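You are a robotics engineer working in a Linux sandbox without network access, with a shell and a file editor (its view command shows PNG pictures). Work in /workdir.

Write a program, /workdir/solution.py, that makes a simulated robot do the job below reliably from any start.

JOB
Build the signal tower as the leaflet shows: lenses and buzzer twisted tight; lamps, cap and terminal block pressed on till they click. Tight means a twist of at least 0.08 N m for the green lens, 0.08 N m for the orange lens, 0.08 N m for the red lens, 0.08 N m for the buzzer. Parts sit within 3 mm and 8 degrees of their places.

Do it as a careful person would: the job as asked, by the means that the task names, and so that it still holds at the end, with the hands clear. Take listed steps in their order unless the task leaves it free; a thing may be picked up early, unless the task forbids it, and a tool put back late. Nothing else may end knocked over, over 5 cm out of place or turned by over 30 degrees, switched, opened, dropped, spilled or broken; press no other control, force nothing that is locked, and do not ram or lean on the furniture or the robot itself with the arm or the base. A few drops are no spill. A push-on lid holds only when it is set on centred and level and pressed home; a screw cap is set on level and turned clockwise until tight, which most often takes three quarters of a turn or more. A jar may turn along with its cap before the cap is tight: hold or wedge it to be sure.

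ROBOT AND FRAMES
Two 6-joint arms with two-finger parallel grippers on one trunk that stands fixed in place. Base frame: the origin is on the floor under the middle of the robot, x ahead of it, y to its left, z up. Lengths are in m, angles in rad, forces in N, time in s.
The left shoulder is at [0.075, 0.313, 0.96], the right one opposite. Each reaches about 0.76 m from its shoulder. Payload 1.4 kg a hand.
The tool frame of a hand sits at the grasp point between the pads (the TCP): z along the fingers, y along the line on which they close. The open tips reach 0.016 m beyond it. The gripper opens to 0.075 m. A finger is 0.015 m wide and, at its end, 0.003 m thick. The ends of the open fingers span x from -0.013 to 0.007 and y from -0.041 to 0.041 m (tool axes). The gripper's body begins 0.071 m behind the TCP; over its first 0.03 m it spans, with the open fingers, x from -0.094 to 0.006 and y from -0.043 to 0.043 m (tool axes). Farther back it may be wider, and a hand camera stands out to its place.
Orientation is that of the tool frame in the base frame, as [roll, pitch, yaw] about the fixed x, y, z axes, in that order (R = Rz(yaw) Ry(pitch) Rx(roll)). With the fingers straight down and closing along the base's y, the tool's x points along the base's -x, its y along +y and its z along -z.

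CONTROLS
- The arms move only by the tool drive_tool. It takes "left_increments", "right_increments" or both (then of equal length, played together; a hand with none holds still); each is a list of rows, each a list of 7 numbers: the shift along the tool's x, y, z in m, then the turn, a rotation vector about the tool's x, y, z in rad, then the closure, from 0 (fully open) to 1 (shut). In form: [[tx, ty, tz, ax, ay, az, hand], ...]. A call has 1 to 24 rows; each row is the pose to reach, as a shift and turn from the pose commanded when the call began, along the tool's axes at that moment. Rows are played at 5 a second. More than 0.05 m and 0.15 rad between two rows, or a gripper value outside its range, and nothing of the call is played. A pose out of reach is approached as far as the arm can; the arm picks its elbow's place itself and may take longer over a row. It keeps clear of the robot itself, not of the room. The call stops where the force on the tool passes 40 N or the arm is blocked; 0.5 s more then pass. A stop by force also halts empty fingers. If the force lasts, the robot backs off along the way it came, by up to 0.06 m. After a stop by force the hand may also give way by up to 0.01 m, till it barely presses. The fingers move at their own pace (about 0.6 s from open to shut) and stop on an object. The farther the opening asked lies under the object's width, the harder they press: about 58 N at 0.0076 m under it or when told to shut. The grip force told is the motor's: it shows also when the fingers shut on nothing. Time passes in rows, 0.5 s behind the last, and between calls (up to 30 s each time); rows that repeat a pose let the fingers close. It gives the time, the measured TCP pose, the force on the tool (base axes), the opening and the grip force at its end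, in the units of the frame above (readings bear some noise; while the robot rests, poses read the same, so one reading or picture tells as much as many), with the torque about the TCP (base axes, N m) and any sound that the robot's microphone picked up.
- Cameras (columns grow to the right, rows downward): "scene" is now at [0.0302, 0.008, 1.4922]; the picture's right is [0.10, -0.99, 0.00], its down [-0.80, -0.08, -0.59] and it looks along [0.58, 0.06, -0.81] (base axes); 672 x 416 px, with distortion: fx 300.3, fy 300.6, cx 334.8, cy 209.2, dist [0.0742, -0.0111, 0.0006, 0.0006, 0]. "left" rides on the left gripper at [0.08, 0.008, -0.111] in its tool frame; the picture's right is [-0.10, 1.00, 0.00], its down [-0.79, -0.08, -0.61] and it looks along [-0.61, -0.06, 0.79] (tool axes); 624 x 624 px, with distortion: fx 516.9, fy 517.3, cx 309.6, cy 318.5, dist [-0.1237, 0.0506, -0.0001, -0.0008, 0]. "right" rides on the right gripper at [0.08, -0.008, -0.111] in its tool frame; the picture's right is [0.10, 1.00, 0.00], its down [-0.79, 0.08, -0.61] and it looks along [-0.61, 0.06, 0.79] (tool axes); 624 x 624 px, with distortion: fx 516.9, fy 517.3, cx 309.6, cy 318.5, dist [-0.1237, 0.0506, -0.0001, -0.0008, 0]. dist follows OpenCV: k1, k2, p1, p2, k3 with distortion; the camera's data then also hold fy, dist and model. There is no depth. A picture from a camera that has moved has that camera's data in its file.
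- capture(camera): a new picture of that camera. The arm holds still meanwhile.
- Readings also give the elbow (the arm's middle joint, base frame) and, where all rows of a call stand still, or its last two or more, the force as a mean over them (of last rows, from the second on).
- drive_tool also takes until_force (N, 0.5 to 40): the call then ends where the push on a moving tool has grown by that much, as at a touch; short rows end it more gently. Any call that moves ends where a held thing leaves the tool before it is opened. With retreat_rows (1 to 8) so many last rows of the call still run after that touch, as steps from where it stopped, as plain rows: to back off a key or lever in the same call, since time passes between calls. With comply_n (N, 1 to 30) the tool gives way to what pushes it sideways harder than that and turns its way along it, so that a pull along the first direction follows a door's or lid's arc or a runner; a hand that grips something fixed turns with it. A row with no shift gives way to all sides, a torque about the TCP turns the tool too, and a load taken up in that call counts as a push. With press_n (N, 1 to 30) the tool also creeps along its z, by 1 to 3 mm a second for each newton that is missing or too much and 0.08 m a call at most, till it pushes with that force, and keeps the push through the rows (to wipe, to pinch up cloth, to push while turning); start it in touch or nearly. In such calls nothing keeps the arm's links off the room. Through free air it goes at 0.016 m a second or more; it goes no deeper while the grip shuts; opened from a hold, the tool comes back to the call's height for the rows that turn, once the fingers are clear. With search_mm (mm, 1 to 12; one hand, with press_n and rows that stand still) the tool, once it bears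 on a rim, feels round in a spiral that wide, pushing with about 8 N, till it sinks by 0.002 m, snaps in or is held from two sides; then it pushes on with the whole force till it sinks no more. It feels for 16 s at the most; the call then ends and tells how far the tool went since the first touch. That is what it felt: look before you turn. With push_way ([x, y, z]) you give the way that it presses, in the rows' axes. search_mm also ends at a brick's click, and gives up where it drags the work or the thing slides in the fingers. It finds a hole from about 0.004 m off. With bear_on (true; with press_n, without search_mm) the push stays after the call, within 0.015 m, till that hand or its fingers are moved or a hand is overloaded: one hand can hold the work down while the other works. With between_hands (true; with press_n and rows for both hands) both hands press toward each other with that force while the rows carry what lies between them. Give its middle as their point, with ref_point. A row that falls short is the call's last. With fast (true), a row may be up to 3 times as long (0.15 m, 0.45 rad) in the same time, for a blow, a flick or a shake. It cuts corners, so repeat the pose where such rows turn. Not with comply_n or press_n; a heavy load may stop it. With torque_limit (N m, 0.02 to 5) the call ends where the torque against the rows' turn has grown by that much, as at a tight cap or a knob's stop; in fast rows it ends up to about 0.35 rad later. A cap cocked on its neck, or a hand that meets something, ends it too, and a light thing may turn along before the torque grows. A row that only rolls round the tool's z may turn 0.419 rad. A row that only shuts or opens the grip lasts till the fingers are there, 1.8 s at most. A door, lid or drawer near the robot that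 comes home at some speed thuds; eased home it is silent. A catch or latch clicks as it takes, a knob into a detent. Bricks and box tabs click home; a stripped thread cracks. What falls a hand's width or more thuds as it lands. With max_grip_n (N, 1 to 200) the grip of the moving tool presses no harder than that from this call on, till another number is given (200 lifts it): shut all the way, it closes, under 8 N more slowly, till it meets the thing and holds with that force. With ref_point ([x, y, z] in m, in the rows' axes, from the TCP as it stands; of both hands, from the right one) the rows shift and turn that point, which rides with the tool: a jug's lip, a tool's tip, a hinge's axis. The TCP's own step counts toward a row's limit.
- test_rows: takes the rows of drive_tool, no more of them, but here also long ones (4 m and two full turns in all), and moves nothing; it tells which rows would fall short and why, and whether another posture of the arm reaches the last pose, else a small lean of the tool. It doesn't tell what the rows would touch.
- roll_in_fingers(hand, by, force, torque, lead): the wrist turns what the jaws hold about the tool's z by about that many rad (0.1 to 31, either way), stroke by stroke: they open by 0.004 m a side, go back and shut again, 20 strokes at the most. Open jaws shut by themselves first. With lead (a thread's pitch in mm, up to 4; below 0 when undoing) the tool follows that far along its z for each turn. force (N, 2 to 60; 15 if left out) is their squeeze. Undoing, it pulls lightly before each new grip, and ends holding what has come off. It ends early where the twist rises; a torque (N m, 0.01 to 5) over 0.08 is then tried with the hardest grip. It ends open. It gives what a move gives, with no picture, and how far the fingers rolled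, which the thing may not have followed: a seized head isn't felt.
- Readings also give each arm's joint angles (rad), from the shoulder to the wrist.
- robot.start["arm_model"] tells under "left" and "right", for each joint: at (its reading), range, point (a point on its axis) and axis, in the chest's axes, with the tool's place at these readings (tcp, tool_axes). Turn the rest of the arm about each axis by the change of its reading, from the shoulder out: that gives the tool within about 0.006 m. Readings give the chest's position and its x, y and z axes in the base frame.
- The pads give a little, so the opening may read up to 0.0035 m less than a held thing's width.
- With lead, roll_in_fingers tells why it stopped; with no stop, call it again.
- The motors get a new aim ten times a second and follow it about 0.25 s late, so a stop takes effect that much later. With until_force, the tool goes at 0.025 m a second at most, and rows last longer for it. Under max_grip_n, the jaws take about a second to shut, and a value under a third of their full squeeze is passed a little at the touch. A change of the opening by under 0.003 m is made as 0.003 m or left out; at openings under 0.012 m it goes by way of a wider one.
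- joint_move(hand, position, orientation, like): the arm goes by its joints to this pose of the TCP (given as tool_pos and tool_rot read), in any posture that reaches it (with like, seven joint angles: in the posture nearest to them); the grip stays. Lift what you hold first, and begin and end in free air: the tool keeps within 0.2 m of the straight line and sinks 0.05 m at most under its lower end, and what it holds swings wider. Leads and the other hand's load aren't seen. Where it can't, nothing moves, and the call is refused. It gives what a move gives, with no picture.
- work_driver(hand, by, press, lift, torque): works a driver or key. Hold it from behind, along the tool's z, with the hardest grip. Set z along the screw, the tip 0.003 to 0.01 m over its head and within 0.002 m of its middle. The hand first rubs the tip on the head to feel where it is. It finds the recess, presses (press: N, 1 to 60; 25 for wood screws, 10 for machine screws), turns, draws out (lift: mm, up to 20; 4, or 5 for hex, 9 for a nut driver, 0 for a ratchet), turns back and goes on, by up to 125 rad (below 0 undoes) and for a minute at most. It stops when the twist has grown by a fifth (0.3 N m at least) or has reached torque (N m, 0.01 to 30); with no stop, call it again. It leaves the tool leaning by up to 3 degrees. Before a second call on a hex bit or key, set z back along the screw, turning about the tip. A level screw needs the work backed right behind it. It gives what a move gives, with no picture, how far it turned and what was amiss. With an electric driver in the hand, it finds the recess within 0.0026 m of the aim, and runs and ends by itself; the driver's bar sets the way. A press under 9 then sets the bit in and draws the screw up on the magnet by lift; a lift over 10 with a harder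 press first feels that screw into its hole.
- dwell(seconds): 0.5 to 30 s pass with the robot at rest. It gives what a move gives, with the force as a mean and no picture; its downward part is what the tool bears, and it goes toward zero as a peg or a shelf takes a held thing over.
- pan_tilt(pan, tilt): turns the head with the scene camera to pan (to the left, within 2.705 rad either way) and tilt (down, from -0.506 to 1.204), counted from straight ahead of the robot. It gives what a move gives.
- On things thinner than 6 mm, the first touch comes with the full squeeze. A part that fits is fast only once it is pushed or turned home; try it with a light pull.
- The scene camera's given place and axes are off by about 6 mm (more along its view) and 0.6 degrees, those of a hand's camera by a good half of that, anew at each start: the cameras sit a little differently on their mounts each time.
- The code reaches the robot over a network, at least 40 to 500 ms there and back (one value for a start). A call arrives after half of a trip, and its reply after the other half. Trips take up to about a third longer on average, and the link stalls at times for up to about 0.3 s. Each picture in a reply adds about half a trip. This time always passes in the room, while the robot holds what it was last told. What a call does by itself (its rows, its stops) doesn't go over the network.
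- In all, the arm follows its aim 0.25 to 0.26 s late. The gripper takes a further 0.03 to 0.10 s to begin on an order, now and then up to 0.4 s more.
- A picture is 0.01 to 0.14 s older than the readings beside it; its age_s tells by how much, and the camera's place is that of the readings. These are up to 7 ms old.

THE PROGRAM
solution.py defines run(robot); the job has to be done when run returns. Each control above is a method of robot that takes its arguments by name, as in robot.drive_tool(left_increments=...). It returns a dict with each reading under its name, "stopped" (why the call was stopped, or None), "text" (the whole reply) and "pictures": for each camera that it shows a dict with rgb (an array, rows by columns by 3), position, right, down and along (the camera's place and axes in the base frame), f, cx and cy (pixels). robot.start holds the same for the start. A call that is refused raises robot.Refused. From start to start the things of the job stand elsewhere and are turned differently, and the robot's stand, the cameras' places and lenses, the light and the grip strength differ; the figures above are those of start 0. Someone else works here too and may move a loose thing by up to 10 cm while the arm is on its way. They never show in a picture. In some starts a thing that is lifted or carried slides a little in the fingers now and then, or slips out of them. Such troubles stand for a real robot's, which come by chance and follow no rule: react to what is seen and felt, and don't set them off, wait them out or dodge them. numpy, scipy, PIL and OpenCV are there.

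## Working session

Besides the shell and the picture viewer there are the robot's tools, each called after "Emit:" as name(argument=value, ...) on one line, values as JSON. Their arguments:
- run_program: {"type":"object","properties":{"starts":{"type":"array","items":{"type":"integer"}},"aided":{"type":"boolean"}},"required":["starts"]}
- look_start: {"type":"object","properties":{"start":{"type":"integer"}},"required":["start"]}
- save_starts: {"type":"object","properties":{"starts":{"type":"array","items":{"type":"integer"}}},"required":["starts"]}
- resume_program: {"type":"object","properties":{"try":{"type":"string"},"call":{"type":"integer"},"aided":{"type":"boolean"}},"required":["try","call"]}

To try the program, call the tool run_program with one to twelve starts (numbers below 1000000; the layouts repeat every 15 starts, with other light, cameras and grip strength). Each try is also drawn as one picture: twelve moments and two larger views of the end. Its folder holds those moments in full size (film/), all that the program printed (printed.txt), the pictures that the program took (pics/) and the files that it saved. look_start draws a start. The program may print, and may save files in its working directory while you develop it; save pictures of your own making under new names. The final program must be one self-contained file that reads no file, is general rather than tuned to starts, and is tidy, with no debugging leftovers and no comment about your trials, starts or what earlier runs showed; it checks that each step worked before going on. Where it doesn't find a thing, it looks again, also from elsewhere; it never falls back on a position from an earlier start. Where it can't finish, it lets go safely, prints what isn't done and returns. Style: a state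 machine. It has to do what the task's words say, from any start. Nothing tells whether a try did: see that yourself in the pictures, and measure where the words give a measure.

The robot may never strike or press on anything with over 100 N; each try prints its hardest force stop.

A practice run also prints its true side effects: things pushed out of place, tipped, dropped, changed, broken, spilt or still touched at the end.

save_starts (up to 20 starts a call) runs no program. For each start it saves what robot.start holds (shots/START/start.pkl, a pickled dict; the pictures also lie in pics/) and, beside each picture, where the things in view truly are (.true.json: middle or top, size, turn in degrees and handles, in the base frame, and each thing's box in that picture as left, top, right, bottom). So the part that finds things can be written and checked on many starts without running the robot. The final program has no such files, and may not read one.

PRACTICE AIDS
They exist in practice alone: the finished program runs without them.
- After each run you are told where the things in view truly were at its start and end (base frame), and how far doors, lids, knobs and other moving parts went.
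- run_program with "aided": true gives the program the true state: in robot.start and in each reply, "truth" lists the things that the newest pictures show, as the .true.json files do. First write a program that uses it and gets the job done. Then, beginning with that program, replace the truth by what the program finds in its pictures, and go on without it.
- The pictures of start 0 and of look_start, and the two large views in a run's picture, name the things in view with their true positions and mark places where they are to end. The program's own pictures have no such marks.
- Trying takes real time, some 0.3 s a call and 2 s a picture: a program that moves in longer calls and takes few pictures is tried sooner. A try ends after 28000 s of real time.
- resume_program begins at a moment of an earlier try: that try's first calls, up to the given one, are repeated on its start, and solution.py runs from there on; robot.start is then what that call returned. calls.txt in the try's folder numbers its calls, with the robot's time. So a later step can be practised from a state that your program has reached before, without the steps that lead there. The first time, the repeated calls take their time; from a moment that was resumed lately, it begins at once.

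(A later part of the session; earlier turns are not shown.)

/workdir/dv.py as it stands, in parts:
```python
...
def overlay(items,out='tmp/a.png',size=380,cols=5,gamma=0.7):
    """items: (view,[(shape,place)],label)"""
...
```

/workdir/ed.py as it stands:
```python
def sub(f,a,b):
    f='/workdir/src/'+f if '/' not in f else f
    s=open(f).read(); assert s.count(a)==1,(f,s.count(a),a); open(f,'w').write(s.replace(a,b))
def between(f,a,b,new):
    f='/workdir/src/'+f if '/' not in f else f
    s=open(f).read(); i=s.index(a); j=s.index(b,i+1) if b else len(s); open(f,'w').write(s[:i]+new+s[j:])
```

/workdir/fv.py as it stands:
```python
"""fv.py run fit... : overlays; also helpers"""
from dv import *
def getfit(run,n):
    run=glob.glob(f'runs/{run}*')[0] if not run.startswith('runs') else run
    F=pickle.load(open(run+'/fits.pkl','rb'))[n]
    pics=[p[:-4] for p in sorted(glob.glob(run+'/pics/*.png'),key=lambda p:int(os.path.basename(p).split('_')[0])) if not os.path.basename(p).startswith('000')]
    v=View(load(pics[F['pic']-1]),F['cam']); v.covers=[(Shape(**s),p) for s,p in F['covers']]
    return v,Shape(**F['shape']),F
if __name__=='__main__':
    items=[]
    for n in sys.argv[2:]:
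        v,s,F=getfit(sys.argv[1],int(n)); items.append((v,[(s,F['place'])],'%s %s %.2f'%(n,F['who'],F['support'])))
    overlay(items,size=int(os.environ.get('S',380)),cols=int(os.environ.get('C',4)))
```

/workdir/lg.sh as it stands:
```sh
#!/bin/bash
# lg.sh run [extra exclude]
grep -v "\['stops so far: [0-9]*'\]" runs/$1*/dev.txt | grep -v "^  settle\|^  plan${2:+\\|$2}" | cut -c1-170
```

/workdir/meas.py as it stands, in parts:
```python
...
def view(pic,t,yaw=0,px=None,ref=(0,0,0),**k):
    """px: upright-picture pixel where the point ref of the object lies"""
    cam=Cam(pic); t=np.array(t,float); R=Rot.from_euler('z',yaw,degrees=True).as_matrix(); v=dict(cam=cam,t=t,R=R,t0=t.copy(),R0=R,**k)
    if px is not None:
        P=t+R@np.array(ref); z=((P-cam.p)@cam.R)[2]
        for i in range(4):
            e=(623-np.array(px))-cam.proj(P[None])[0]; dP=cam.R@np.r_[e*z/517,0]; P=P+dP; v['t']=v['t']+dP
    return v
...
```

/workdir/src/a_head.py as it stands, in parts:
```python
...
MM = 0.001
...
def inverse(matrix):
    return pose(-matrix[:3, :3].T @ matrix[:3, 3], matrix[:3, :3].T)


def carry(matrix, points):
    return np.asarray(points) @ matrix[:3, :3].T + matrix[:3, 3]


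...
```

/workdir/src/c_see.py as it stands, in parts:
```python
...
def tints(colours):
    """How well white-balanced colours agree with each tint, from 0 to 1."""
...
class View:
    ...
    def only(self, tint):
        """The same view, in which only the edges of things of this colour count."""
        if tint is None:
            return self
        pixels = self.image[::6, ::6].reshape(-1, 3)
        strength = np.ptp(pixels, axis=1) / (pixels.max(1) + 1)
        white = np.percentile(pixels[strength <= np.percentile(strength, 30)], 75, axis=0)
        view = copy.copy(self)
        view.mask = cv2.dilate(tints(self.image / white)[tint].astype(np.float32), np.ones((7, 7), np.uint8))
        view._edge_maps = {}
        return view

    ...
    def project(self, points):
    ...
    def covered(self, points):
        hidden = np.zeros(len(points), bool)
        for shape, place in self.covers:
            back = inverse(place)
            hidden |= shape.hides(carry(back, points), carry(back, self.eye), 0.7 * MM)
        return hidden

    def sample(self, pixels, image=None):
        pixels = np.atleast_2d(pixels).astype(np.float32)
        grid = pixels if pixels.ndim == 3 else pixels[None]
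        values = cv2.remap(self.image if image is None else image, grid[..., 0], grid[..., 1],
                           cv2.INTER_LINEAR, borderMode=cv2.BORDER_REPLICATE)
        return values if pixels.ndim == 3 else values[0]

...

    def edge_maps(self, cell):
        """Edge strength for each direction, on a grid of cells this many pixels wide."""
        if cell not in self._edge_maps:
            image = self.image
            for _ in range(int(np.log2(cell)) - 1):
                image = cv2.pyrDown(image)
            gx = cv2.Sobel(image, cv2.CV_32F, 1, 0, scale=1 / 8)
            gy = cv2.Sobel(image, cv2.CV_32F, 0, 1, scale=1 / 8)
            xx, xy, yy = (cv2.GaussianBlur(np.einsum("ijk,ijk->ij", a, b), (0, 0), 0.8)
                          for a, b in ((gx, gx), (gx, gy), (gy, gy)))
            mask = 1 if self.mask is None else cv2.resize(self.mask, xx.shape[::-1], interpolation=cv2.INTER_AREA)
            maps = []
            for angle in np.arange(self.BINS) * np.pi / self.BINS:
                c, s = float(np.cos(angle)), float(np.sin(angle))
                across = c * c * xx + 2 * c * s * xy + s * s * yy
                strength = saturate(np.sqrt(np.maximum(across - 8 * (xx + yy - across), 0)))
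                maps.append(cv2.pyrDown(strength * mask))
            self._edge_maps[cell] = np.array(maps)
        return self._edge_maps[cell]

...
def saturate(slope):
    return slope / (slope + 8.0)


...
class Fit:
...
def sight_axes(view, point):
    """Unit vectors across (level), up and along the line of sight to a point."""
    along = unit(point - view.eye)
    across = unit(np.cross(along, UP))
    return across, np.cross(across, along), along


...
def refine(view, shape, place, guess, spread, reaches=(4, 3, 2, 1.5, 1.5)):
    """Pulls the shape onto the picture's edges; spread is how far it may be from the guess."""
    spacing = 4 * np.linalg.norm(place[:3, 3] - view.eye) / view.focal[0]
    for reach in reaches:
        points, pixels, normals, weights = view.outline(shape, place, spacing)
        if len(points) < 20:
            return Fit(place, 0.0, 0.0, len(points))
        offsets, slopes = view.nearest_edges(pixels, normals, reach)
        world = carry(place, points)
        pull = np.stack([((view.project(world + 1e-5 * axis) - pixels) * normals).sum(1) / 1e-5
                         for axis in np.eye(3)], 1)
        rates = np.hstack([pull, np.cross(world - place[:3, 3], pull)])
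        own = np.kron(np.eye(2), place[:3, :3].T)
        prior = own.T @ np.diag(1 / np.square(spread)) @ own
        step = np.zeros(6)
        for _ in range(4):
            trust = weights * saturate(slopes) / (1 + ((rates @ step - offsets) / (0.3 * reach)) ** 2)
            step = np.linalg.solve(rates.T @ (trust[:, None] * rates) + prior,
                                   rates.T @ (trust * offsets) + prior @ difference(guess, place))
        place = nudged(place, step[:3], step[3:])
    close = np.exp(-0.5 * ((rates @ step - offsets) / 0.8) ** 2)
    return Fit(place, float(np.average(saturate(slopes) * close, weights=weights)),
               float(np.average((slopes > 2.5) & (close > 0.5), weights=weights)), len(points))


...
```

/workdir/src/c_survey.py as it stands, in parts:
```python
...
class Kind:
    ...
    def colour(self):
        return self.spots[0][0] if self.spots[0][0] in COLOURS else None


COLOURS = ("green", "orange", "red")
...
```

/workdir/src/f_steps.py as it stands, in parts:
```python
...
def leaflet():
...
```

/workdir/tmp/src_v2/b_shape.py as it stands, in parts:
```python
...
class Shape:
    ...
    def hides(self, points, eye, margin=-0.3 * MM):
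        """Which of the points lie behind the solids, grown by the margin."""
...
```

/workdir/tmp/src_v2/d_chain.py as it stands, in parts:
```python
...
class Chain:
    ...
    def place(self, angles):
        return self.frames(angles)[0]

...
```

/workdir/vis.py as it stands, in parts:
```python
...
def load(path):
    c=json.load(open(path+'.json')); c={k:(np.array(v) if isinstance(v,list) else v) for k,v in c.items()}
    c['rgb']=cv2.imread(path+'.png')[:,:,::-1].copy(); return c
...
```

Emit:
run_program(starts=[0,1,3,4])

```text
start 0: the program ran to its end; ended at 534 s after 270 calls; force stops 0; side effects: none; picture: runs/015_start0/film.png
truly, at the start (base frame, m): tower foot middle [0.528, 0.088, 0.765], turned 159.0 degrees; joint ring middle [0.44, -0.107, 0.769], turned -76.0 degrees; joint ring middle [0.483, -0.278, 0.769], turned -76.0 degrees; joint ring middle [0.517, -0.088, 0.769], turned -76.0 degrees; joint ring middle [0.561, -0.258, 0.769], turned -76.0 degrees; green lamp middle [0.474, 0.488, 0.774], turned -84.0 degrees; green lens middle [0.657, 0.33, 0.781], turned -84.0 degrees; orange lamp middle [0.492, 0.313, 0.774], turned -84.0 degrees; orange lens middle [0.563, 0.409, 0.781], turned -84.0 degrees; red lamp middle [0.483, 0.4, 0.774], turned -84.0 degrees; red lens middle [0.638, 0.505, 0.781], turned -84.0 degrees; buzzer middle [0.6, -0.067, 0.776], turned -76.0 degrees; tower cap middle [0.643, -0.238, 0.767], turned -76.0 degrees; terminal block middle [0.461, -0.192, 0.765], turned -76.0 degrees; tower fittings board middle [0.539, -0.173, 0.753], turned -76.0 degrees; tower parts board middle [0.563, 0.409, 0.75], turned -84.0 degrees
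truly, at the end (base frame, m): tower foot middle [0.528, 0.088, 0.765], turned 159.0 degrees; joint ring middle [0.528, 0.088, 0.82], turned -60.0 degrees; joint ring middle [0.483, -0.278, 0.769], turned -76.0 degrees; joint ring middle [0.528, 0.088, 0.782], turned -52.0 degrees; joint ring middle [0.561, -0.258, 0.769], turned -76.0 degrees; green lamp middle [0.528, 0.088, 0.805], turned -132.0 degrees; green lens middle [0.528, 0.088, 0.807], turned 69.0 degrees; orange lamp middle [0.466, 0.303, 0.773], turned -72.0 degrees; orange lens middle [0.563, 0.409, 0.781], turned -84.0 degrees; red lamp middle [0.483, 0.4, 0.774], turned -84.0 degrees; red lens middle [0.638, 0.505, 0.781], turned -84.0 degrees; buzzer middle [0.6, -0.067, 0.776], turned -76.0 degrees; tower cap middle [0.643, -0.238, 0.767], turned -76.0 degrees; terminal block middle [0.491, 0.138, 0.768], turned -20.0 degrees; tower fittings board middle [0.539, -0.173, 0.753], turned -76.0 degrees; tower parts board middle [0.563, 0.409, 0.75], turned -84.0 degrees
orange lamp: it doesn't show in the fingers
orange lamp: it doesn't show in the fingers
orange lamp: it doesn't show in the fingers
orange lamp: it doesn't show in the fingers
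orange lamp: it doesn't show in the fingers
orange lamp: it doesn't show in the fingers
orange lamp: it doesn't show in the fingers
orange lamp: it doesn't show in the fingers
Not done: orange lamp, orange lens, joint ring, red lamp, red lens, joint ring, buzzer, cap

start 1: the program ran to its end; ended at 740 s after 344 calls; force stops 0; side effects: none; picture: runs/015_start1/film.png
truly, at the start (base frame, m): tower foot middle [0.527, 0.091, 0.765], turned -75.0 degrees; joint ring middle [0.362, -0.21, 0.769], turned -63.0 degrees; joint ring middle [0.441, -0.367, 0.769], turned -63.0 degrees; joint ring middle [0.433, -0.174, 0.769], turned -63.0 degrees; joint ring middle [0.512, -0.331, 0.769], turned -63.0 degrees; green lamp middle [0.384, 0.463, 0.774], turned -91.0 degrees; green lens middle [0.546, 0.285, 0.781], turned -91.0 degrees; orange lamp middle [0.381, 0.287, 0.774], turned -91.0 degrees; orange lens middle [0.462, 0.374, 0.781], turned -91.0 degrees; red lamp middle [0.382, 0.375, 0.774], turned -91.0 degrees; red lens middle [0.549, 0.46, 0.781], turned -91.0 degrees; buzzer middle [0.509, -0.136, 0.776], turned -63.0 degrees; tower cap middle [0.588, -0.293, 0.767], turned -63.0 degrees; terminal block middle [0.401, -0.288, 0.765], turned -63.0 degrees; tower parts board middle [0.462, 0.374, 0.75], turned -91.0 degrees; tower fittings board middle [0.473, -0.252, 0.753], turned -63.0 degrees
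truly, at the end (base frame, m): tower foot middle [0.527, 0.091, 0.765], turned -75.0 degrees; joint ring middle [0.527, 0.091, 0.82], turned -23.0 degrees; joint ring middle [0.441, -0.367, 0.769], turned -63.0 degrees; joint ring middle [0.527, 0.091, 0.782], turned -25.0 degrees; joint ring middle [0.512, -0.331, 0.769], turned -63.0 degrees; green lamp middle [0.527, 0.091, 0.805], turned -141.0 degrees; green lens middle [0.527, 0.091, 0.807], turned 53.0 degrees; orange lamp middle [0.38, 0.287, 0.774], turned -91.0 degrees; orange lens middle [0.462, 0.374, 0.781], turned -91.0 degrees; red lamp middle [0.382, 0.375, 0.774], turned -91.0 degrees; red lens middle [0.549, 0.46, 0.781], turned -91.0 degrees; buzzer middle [0.509, -0.136, 0.776], turned -63.0 degrees; tower cap middle [0.588, -0.293, 0.767], turned -63.0 degrees; terminal block middle [0.507, 0.032, 0.768], turned -75.0 degrees; tower parts board middle [0.462, 0.374, 0.75], turned -91.0 degrees; tower fittings board middle [0.473, -0.252, 0.753], turned -63.0 degrees
joint ring: the fingers didn't shut on it
green lens: it isn't where it was
orange lamp: it doesn't show in the fingers
orange lamp: it doesn't show in the fingers
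orange lamp: it doesn't show in the fingers
orange lamp: it doesn't show in the fingers
orange lamp: it doesn't show in the fingers
orange lamp: it doesn't show in the fingers
orange lamp: it doesn't show in the fingers
orange lamp: it doesn't show in the fingers
Not done: orange lamp, orange lens, joint ring, red lamp, red lens, joint ring, buzzer, cap

start 3: the program ran to its end; ended at 620 s after 303 calls; force stops 0; side effects: none; picture: runs/015_start3/film.png
truly, at the start (base frame, m): tower foot middle [0.555, 0.013, 0.765], turned -5.0 degrees; joint ring middle [0.363, -0.243, 0.769], turned -66.0 degrees; joint ring middle [0.433, -0.404, 0.769], turned -66.0 degrees; joint ring middle [0.436, -0.211, 0.769], turned -66.0 degrees; joint ring middle [0.506, -0.373, 0.769], turned -66.0 degrees; green lamp middle [0.463, 0.366, 0.774], turned -85.0 degrees; green lens middle [0.641, 0.204, 0.781], turned -85.0 degrees; orange lamp middle [0.477, 0.19, 0.774], turned -85.0 degrees; red lamp middle [0.47, 0.278, 0.774], turned -85.0 degrees; red lens middle [0.627, 0.379, 0.781], turned -85.0 degrees; buzzer middle [0.514, -0.177, 0.776], turned -66.0 degrees; terminal block middle [0.398, -0.324, 0.765], turned -66.0 degrees; tower fittings board middle [0.471, -0.292, 0.753], turned -66.0 degrees; tower parts board middle [0.549, 0.285, 0.75], turned -85.0 degrees
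truly, at the end (base frame, m): tower foot middle [0.555, 0.014, 0.765], turned -5.0 degrees; joint ring middle [0.556, 0.013, 0.82], turned -59.0 degrees; joint ring middle [0.433, -0.404, 0.769], turned -66.0 degrees; joint ring middle [0.555, 0.013, 0.782], turned -59.0 degrees; joint ring middle [0.506, -0.373, 0.769], turned -66.0 degrees; green lamp middle [0.555, 0.014, 0.805], turned -125.0 degrees; green lens middle [0.555, 0.014, 0.807], turned 74.0 degrees; orange lamp middle [0.477, 0.19, 0.774], turned -86.0 degrees; orange lens middle [0.549, 0.285, 0.781], turned -85.0 degrees; red lamp middle [0.47, 0.278, 0.774], turned -85.0 degrees; red lens middle [0.627, 0.379, 0.781], turned -85.0 degrees; buzzer middle [0.514, -0.177, 0.776], turned -66.0 degrees; tower cap middle [0.584, -0.338, 0.767], turned -66.0 degrees; terminal block middle [0.604, -0.025, 0.768], turned -5.0 degrees; tower fittings board middle [0.471, -0.292, 0.753], turned -66.0 degrees; tower parts board middle [0.549, 0.285, 0.75], turned -85.0 degrees
green lens: the fingers didn't shut on it
orange lamp: it doesn't show in the fingers
orange lamp: it doesn't show in the fingers
orange lamp: it doesn't show in the fingers
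orange lamp: it doesn't show in the fingers
orange lamp: it doesn't show in the fingers
orange lamp: it doesn't show in the fingers
orange lamp: it doesn't show in the fingers
orange lamp: it doesn't show in the fingers
Not done: orange lamp, orange lens, joint ring, red lamp, red lens, joint ring, buzzer, cap

start 4: the program ran to its end; ended at 466 s after 234 calls; force stops 0; side effects: none; picture: runs/015_start4/film.png
truly, at the start (base frame, m): tower foot middle [0.422, 0.141, 0.765], turned 67.0 degrees; joint ring middle [0.407, -0.098, 0.769], turned -107.0 degrees; joint ring middle [0.356, -0.266, 0.769], turned -107.0 degrees; joint ring middle [0.483, -0.121, 0.769], turned -107.0 degrees; joint ring middle [0.433, -0.289, 0.769], turned -107.0 degrees; green lamp middle [0.397, 0.518, 0.774], turned -97.0 degrees; green lens middle [0.54, 0.324, 0.781], turned -97.0 degrees; orange lamp middle [0.376, 0.343, 0.774], turned -97.0 degrees; orange lens middle [0.466, 0.421, 0.781], turned -97.0 degrees; red lamp middle [0.387, 0.431, 0.774], turned -97.0 degrees; red lens middle [0.561, 0.498, 0.781], turned -97.0 degrees; buzzer middle [0.565, -0.145, 0.776], turned -107.0 degrees; tower cap middle [0.514, -0.314, 0.767], turned -107.0 degrees; terminal block middle [0.382, -0.182, 0.765], turned -107.0 degrees; tower fittings board middle [0.458, -0.205, 0.753], turned -107.0 degrees; tower parts board middle [0.466, 0.421, 0.75], turned -97.0 degrees
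truly, at the end (base frame, m): tower foot middle [0.421, 0.141, 0.765], turned 66.0 degrees; joint ring middle [0.421, 0.141, 0.782], turned -96.0 degrees; joint ring middle [0.356, -0.266, 0.769], turned -107.0 degrees; joint ring middle [0.363, 0.065, 0.75], turned 17.0 degrees; joint ring middle [0.433, -0.289, 0.769], turned -107.0 degrees; green lamp middle [0.421, 0.141, 0.805], turned -154.0 degrees; green lens middle [0.421, 0.141, 0.807], turned 55.0 degrees; orange lamp middle [0.376, 0.343, 0.774], turned -97.0 degrees; orange lens middle [0.466, 0.421, 0.781], turned -97.0 degrees; red lamp middle [0.387, 0.431, 0.774], turned -97.0 degrees; red lens middle [0.561, 0.498, 0.781], turned -97.0 degrees; buzzer middle [0.565, -0.145, 0.776], turned -107.0 degrees; tower cap middle [0.514, -0.314, 0.767], turned -107.0 degrees; terminal block middle [0.474, 0.175, 0.768], turned -114.0 degrees; tower parts board middle [0.466, 0.421, 0.75], turned -97.0 degrees; tower fittings board middle [0.458, -0.205, 0.753], turned -107.0 degrees
joint ring: it doesn't sit where it belongs
Not done: joint ring, orange lamp, orange lens, joint ring, red lamp, red lens, joint ring, buzzer, cap
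```

```bash
cd /workdir && for r in 0 1 3 4; do echo == $r; grep -n "XX\|  !!" runs/015_start$r/dev.txt | grep -v "\['stops so far: [0-9]*'\]" | grep -v "doesn't show" | cut -c1-200; done; grep -A12 "## take 5" runs/015_start0/dev.txt | cut -c1-150;  ./lg.sh 015_start4 | tail -32
```

```text
== 0
44:  !! 58 drive_tool ['heard: snap'] tool [485.0 142.1 788.5] w 0.0133
113:  !! 131 drive_tool ['heard: snap'] tool [528.9 90.7 823.2] w 0.0248
== 1
80:  !! 91 drive_tool ['heard: snap', 'stopped in row 13 (right hand): the arm was blocked; the commanded pose is now the measure'] tool [504.3 23.4 785.2] w 0.0332
96:  XX take 1 joint ring Setback("the fingers didn't shut on it")
159:  !! 171 drive_tool ['heard: snap'] tool [534.2 93.3 822.9] w 0.0248
169:  XX approach 3 green lens Setback("it isn't where it was")
== 3
44:  !! 61 drive_tool ['heard: snap'] tool [603.5 -25.3 783.8] w 0.0135
101:  !! 115 drive_tool ['heard: snap'] tool [558.3 17.0 823.5] w 0.0251
115:  XX take 3 green lens Setback("the fingers didn't shut on it")
== 4
44:  !! 66 drive_tool ['heard: snap'] tool [471.0 167.0 788.8] w 0.0133
105:  !! 131 drive_tool ['heard: snap'] tool [421.3 141.2 823.6] w 0.025
177:  XX check 4 joint ring Setback("it doesn't sit where it belongs")
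## take 5 orange lamp call 211 foot [531.7 89.0]
  fit 75 see_part [0.0 -0.6 -0.4|0.2 0.9 -0.0] sup 0.74 sc 0.41 n 320 0.2s
  settle 2 [0.2 0.2 1.0|0.1 -0.3 -0.2] trim [-1.1 -0.2 -2.9]
    take [-41.2 224.3 -47.9|0.1 0.4 24.5] F [0.5, -0.3, -0.9] Tz -0.01 w 0.0248 28.1
## bring 5 orange lamp call 218 foot [531.7 89.0]
  fit 76 see_held [-1.5 0.5 1.5|1.1 1.5 0.0] sup 0.44 sc 0.32 n 264 0.2s
  fit 77 see_held [-2.2 0.9 2.1|0.9 1.2 -0.0] sup 0.45 sc 0.32 n 264 0.3s
  XX bring 5 orange lamp Setback("it doesn't show in the fingers")
## recover 5 orange lamp call 220 foot [531.7 89.0]
## survey 5 orange lamp call 221 foot [531.7 89.0]
  scene pic 47
## bring 5 orange lamp call 223 foot [531.8 86.0]
  fit 78 see_held [-1.7 0.7 1.7|0.9 1.4 -0.0] sup 0.45 sc 0.32 n 264 0.2s
## choose 4 joint ring call 198 foot [422.3 140.3]
## approach 4 joint ring call 198 foot [422.3 140.3]
  fit 56 see_part [3.4 -2.7 -0.8|-0.5 0.5 0.0] sup 0.63 sc 0.52 n 324 0.3s
  fit 57 approach [0.7 0.1 -0.6|0.4 0.5 73.2] sup 0.78 sc 0.56 n 177 0.9s
  fit 58 see_part [-0.8 -0.1 -0.4|-0.5 0.5 0.0] sup 0.66 sc 0.51 n 383 0.2s
## take 4 joint ring call 205 foot [422.3 140.3]
  fit 59 see_part [-0.2 0.2 -0.5|-0.5 0.2 0.0] sup 0.64 sc 0.49 n 438 0.2s
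    take [62.4 -264.4 -29.4|-0.2 0.4 -11.7] F [1.3, 0.0, -0.7] Tz 0 w 0.0546 13.3
## bring 4 joint ring call 212 foot [422.3 140.3]
  fit 60 see_held [-0.3 0.4 0.9|0.4 0.3 -0.0] sup 0.59 sc 0.46 n 427 0.2s
  fit 61 see_held [6.8 12.4 -3.3|-4.3 1.3 0.0] sup 0.64 sc 0.52 n 384 0.3s
  fit 62 see_tower [0.5 -0.5 0.6|-0.0 0.1 -0.0] sup 0.70 sc 0.48 n 867 0.6s
## line_up 4 joint ring call 217 foot [422.7 139.8]
  fit 63 see_held [1.7 1.2 -0.2|-0.5 1.3 -0.0] sup 0.69 sc 0.51 n 384 0.2s
  fit 64 see_held [-0.1 0.3 -0.1|-0.0 -0.3 0.0] sup 0.62 sc 0.49 n 379 0.3s
  fit 65 see_tower [0.8 1.1 1.2|0.1 -0.1 0.0] sup 0.73 sc 0.54 n 795 0.4s
  fit 66 see_held [0.7 0.7 -0.1|-0.3 0.5 -0.0] sup 0.65 sc 0.50 n 383 0.2s
  fit 67 see_held [1.3 1.2 -0.4|-0.0 0.6 -0.0] sup 0.66 sc 0.50 n 384 0.2s
  fit 68 see_tower [-0.4 0.4 1.1|0.1 -0.1 0.0] sup 0.71 sc 0.54 n 783 0.4s
    line_up [0.3 0.3 14.4|-0.5 0.7 0.4] F [-0.5, -0.9, -0.8] Tz 0.01 w 0.0546 13.1
## seat 4 joint ring call 226 foot [422.8 140.7]
    seat [-0.5 -0.8 6.8|-0.3 0.1 0.0] F [0.8, 1.4, 2.5] Tz 0 w 0.0546 13.5
## release 4 joint ring call 228 foot [422.8 140.7]
## check 4 joint ring call 231 foot [422.8 140.7]
  fit 69 check [1.0 -0.2 1.0|-0.0 -0.0 -0.0] sup 0.74 sc 0.55 n 963 0.5s
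  fit 70 check [0.1 0.3 -0.1|0.0 0.2 -0.0] sup 0.19 sc 0.17 n 83 0.0s
  XX check 4 joint ring Setback("it doesn't sit where it belongs")
## recover 4 joint ring call 232 foot [422.8 140.7]
## give_up 4 joint ring call 232 foot [422.8 140.7]
left off [0.1, 0.9, -1.2, -0.5, 1.5, 1.6] gain [0.2, 0.0, 0.7, 0.2, -0.3, 1.1] play 0.0015
right off [0.1, 1.2, -0.0, 2.2, 1.1, -1.5] gain [0.8, -0.2, -0.5, 0.7, -0.1, -0.0] play 0.00184
END done 4
```

```bash
cd /workdir && cat > t20.py <<'E'
from fv import *
items=[]
for run,n,c in (('015_start0',75,'orange'),('015_start0',76,'orange'),('015_start4',60,None),('015_start4',61,None),('015_start4',66,None),('015_start4',59,None)):
    v,s,F=getfit(run,n)
    items.append((v,[(s,F['place'])],'%d %.2f'%(n,F['support'])))
    if c:
        w=v.only(c); m=copy.copy(v); m.rgb=(v.rgb*(0.2+0.8*w.mask[...,None])).astype('u1'); items.append((m,[(s,F['place'])],''))
        p=v.project(carry(F['place'],[[0,0,-z] for z in (0.005,0.015,0.025,0.035)])); print(v.sample(p).round())
overlay(items,size=380,cols=4)
E
python3 t20.py
```

```text
[[ 98.  81.  47.]
 [126.  73.  41.]
 [108.  64.  38.]
 [104.  63.  38.]]
[[ 86.  63.  47.]
 [148.  90.  51.]
 [148.  90.  53.]
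 [147.  91.  54.]]
```

View /workdir/tmp/a.png

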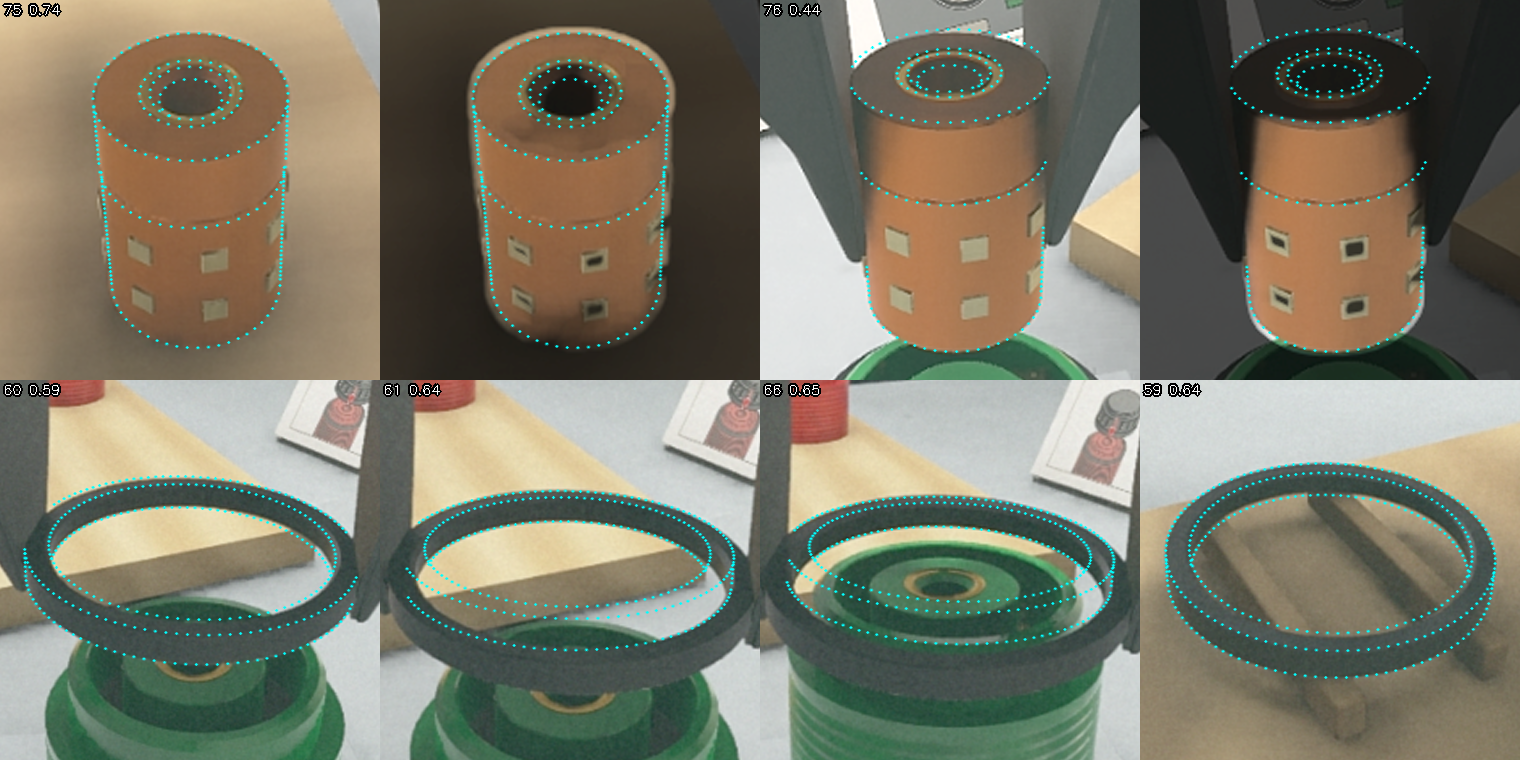

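```bash
cd /workdir && cat > t22.py <<'E'
from fv import *
from collections import defaultdict
def inside(view,shape,place):
    across,up,along=sight_axes(view,place[:3,3])
    g=np.mgrid[-70:70:2,-70:70:2].reshape(2,-1).T*MM@np.array([across,up])
    far=place[:3,3]+0.06*along+g; back=inverse(place)
    m=shape.hides(carry(back,far),carry(back,view.eye),-0.8*MM)
    d=np.linalg.norm(place[:3,3]-view.eye); pts=view.eye+(far[m]-view.eye)*d/(d+0.06)
    px=view.project(pts); return px[view.inside(px)&~view.covered(pts)]
steps=leaflet(); S=defaultdict(list)
for run in sorted(glob.glob('runs/015*')):
    for F in pickle.load(open(run+'/fits.pkl','rb')):
        if F['who'] not in('see_part','see_held') or F['n']%2: continue
        v,s,_=getfit(run,F['n'])
        pixels = v.image[::6, ::6].reshape(-1, 3)
        strength = np.ptp(pixels, axis=1) / (pixels.max(1) + 1)
        white = np.percentile(pixels[strength <= np.percentile(strength, 30)], 75, axis=0)
        px=inside(v,s,F['place'])
        if len(px)<10: continue
        c=v.sample(px); hsv=cv2.cvtColor((c/white*white.mean()).astype('f4')[None],cv2.COLOR_RGB2HSV)[0]; hsv[:,0]=(hsv[:,0]+60)%360-60; hsv[:,1]*=100
        S[steps[F['step']].kind.name,run[-1],F['who'][4:]].append(np.r_[np.percentile(hsv,[10,50,90],axis=0).T.ravel(),white.mean()])
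for k in sorted(S): a=np.median(S[k],0); print(str(k).ljust(34),len(S[k]),'H',a[:3].round(),'S',a[3:6].round(),'V',a[6:9].round(),'white',np.min(S[k],0)[9].round(),np.max(S[k],0)[9].round())
E
python3 t22.py
```

```text
('green lamp', '0', 'held')        3 H [ 80. 138. 144.] S [27. 45. 51.] V [ 62.  93. 111.] white 218.0 234.0
('green lamp', '0', 'part')        1 H [ 82. 127. 141.] S [37. 44. 54.] V [73. 85. 98.] white 180.0 180.0
('green lamp', '1', 'held')        2 H [102. 143. 157.] S [25. 47. 50.] V [ 62.  92. 104.] white 227.0 243.0
('green lamp', '1', 'part')        1 H [ 76. 129. 137.] S [37. 45. 58.] V [ 72.  86. 117.] white 183.0 183.0
('green lamp', '3', 'held')        2 H [103. 139. 149.] S [24. 45. 49.] V [ 66. 103. 115.] white 254.0 255.0
('green lamp', '3', 'part')        1 H [ 71. 132. 137.] S [35. 42. 47.] V [ 79.  94. 111.] white 216.0 216.0
('green lamp', '4', 'held')        3 H [ 83. 139. 148.] S [28. 46. 50.] V [56. 85. 97.] white 193.0 215.0
('green lamp', '4', 'part')        1 H [ 71. 124. 141.] S [38. 46. 60.] V [66. 80. 97.] white 168.0 168.0
('green lens', '0', 'held')        2 H [126. 139. 149.] S [33. 47. 58.] V [ 51.  88. 108.] white 194.0 230.0
('green lens', '0', 'part')        1 H [ 90. 128. 147.] S [28. 43. 64.] V [ 51.  90. 107.] white 197.0 197.0
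('green lens', '1', 'held')        2 H [125. 142. 155.] S [31. 48. 64.] V [ 54. 100. 127.] white 231.0 247.0
('green lens', '1', 'part')        1 H [ 91. 131. 146.] S [28. 41. 64.] V [ 53.  81. 125.] white 221.0 221.0
('green lens', '3', 'held')        3 H [129. 139. 150.] S [31. 45. 55.] V [ 61. 106. 122.] white 245.0 255.0
('green lens', '3', 'part')        2 H [ 98. 131. 145.] S [35. 43. 62.] V [ 70. 103. 141.] white 254.0 255.0
('green lens', '4', 'held')        2 H [119. 140. 153.] S [31. 49. 64.] V [ 50.  90. 116.] white 202.0 213.0
('green lens', '4', 'part')        1 H [103. 141. 153.] S [31. 45. 69.] V [ 44.  90. 112.] white 230.0 230.0
('joint ring', '0', 'held')        6 H [147. 160. 167.] S [11. 18. 24.] V [44. 49. 56.] white 176.0 228.0
('joint ring', '0', 'part')        3 H [133. 154. 162.] S [ 8. 14. 20.] V [47. 55. 63.] white 191.0 214.0
('joint ring', '1', 'held')        6 H [142. 170. 179.] S [ 9. 15. 29.] V [49. 64. 88.] white 231.0 253.0
('joint ring', '1', 'part')        5 H [104. 159. 173.] S [ 7. 13. 21.] V [49. 60. 75.] white 190.0 221.0
('joint ring', '3', 'held')        6 H [164. 172. 180.] S [15. 23. 32.] V [36. 42. 48.] white 177.0 222.0
('joint ring', '3', 'part')        3 H [ 83. 150. 166.] S [ 4. 14. 24.] V [40. 47. 67.] white 183.0 193.0
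('joint ring', '4', 'held')        5 H [135. 158. 168.] S [10. 19. 30.] V [41. 47. 59.] white 195.0 213.0
('joint ring', '4', 'part')        3 H [110. 147. 163.] S [ 6. 13. 20.] V [37. 45. 56.] white 183.0 198.0
('orange lamp', '0', 'held')       9 H [23. 24. 39.] S [27. 61. 67.] V [ 63. 134. 155.] white 199.0 228.0
('orange lamp', '0', 'part')       1 H [23. 23. 30.] S [55. 65. 74.] V [102. 131. 224.] white 215.0 215.0
('orange lamp', '1', 'held')       8 H [23. 24. 75.] S [11. 52. 60.] V [ 54. 108. 126.] white 222.0 240.0
('orange lamp', '1', 'part')       1 H [22. 23. 31.] S [51. 62. 67.] V [ 99. 122. 141.] white 221.0 221.0
('orange lamp', '3', 'held')       8 H [24. 25. 46.] S [18. 58. 64.] V [ 76. 143. 166.] white 255.0 255.0
('orange lamp', '3', 'part')       1 H [23. 24. 41.] S [55. 61. 68.] V [140. 167. 255.] white 255.0 255.0
('terminal block', '0', 'held')    3 H [137. 140. 142.] S [30. 42. 43.] V [64. 70. 73.] white 190.0 194.0
('terminal block', '0', 'part')    2 H [122. 127. 132.] S [28. 37. 43.] V [ 64.  69. 147.] white 192.0 199.0
('terminal block', '1', 'held')    8 H [142. 144. 147.] S [25. 43. 45.] V [70. 78. 81.] white 214.0 254.0
('terminal block', '1', 'part')    2 H [123. 132. 135.] S [32. 36. 41.] V [ 61.  67. 110.] white 165.0 206.0
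('terminal block', '3', 'held')    3 H [139. 150. 155.] S [17. 43. 45.] V [53. 61. 91.] white 210.0 225.0
('terminal block', '3', 'part')    2 H [123. 129. 136.] S [26. 36. 43.] V [ 57.  61. 109.] white 148.0 151.0
('terminal block', '4', 'held')    3 H [108. 137. 141.] S [ 5. 40. 42.] V [ 60.  67. 109.] white 183.0 219.0
('terminal block', '4', 'part')    2 H [119. 132. 137.] S [25. 37. 43.] V [ 58.  72. 153.] white 197.0 205.0
```

```bash
cd /workdir && python3 - <<'E'
from ed import *
sub('c_see.py','''        view = copy.copy(self)
        view.mask = cv2.dilate(tints(self.image / white)[tint].astype(np.float32), np.ones((7, 7), np.uint8))
''','''        black = 0.85 * np.percentile(pixels, 1, axis=0)
        likeness = tints(np.maximum(self.image - black, 0) / (white - black))[tint].astype(np.float32)
        view = copy.copy(self)
        view.mask = cv2.dilate(np.minimum(2 * cv2.blur(likeness, (3, 3)), 1), np.ones((5, 5), np.uint8))
''')
sub('c_see.py','''    def edge_maps(''','''    def fill(self, shape, place):
        """How much of the shape's silhouette has the colour that counts."""
        if self.mask is None:
            return 1.0
        across, up, _ = sight_axes(self, place[:3, 3])
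        points = place[:3, 3] + np.mgrid[-60:60:2, -60:60:2].reshape(2, -1).T * MM @ np.array([across, up])
        back = inverse(place)
        points = points[shape.hides(carry(back, 2 * points - self.eye), carry(back, self.eye))]
        pixels = self.project(points[~self.covered(points)])
        return float(self.sample(pixels, self.mask).mean()) if len(pixels) else 0.0

    def edge_maps(''')
sub('c_see.py','''    return Fit(place, float(np.average(saturate(slopes) * close, weights=weights)),
               float(np.average((slopes > 2.5) & (close > 0.5), weights=weights)), len(points))''','''    fill = view.fill(shape, place)
    return Fit(place, fill ** 2 * float(np.average(saturate(slopes) * close, weights=weights)),
               fill * float(np.average((slopes > 2.5) & (close > 0.5), weights=weights)), len(points))''')
sub('c_survey.py','''        return self.spots[0][0] if self.spots[0][0] in COLOURS else None''','''        """The tint that tells it from its background close up, if one does."""
        return {"line": "dark", "pale": None, "plain": None}.get(self.spots[0][0], self.spots[0][0])''')
E
cat > t22.py <<'E'
from fv import *
from collections import defaultdict
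steps=leaflet(); S=defaultdict(list); items=[]
for run in sorted(glob.glob('runs/015*')):
    for F in pickle.load(open(run+'/fits.pkl','rb')):
        if F['who'] not in('see_part','see_held') or (F['n']%3 and not(run[-1]=='4' and F['n']>58)): continue
        v,s,_=getfit(run,F['n']); k=steps[F['step']].kind
        w=v.only(k.colour); f=refine(w,s,F['place'],F['place'],[0.002]*3+[0.02,0.02,0.001])
        S[k.name,F['who'][4:]].append((w.fill(s,f.place),f.support,F['support']))
        if len(S[k.name,F['who'][4:]]) in(1,9) or(run[-1]=='4' and F['n'] in(60,66)):
            m=copy.copy(v); m.rgb=(v.rgb*(w.mask[...,None])+np.array([255,0,255])*(1-w.mask[...,None])*0.6).astype('u1'); items.append((m,[(s,f.place)],'%s %d %.2f'%(run[-1],F['n'],f.support)))
for k in sorted(S): a=np.array(S[k]); print(k,'fill',np.sort(a[:,0]),'\n    sup',np.sort(a[:,1]))
overlay(items,size=260,cols=6)
E
python3 t22.py
```

```text
('green lamp', 'held') fill [0.93 0.95] 
    sup [0.56 0.64]
('green lamp', 'part') fill [0.98 0.98 0.98 0.99] 
    sup [0.76 0.77 0.8  0.83]
('green lens', 'held') fill [0.95 0.97 0.97 0.98 0.99] 
    sup [0.66 0.69 0.72 0.73 0.73]
('green lens', 'part') fill [0.   0.86 0.93 0.96] 
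    sup [0.   0.72 0.77 0.8 ]
('joint ring', 'held') fill [0.6  0.6  0.6  0.65 0.65 0.72 0.92 0.99 0.99 1.   1.   1.   1.   1.   1.   1.   1.   1.   1.   1.   1.   1.  ] 
    sup [0.34 0.34 0.35 0.35 0.38 0.42 0.48 0.56 0.58 0.6  0.6  0.6  0.61 0.61 0.62 0.63 0.63 0.63 0.67 0.69 0.71 0.71]
('joint ring', 'part') fill [0.85 0.88 0.93 0.97 0.99] 
    sup [0.41 0.47 0.51 0.52 0.55]
('orange lamp', 'held') fill [0.7  0.7  0.71 0.71 0.71 0.72 0.8  0.8  0.8  0.8  0.81 0.81 0.81 0.81 0.81 0.81 0.82] 
    sup [0.31 0.33 0.35 0.35 0.35 0.35 0.4  0.41 0.41 0.42 0.43 0.43 0.43 0.43 0.45 0.45 0.48]
('orange lamp', 'part') fill [0.97] 
    sup [0.82]
('terminal block', 'part') fill [0.99 0.99 0.99 1.  ] 
    sup [0.79 0.81 0.9  0.99]
```

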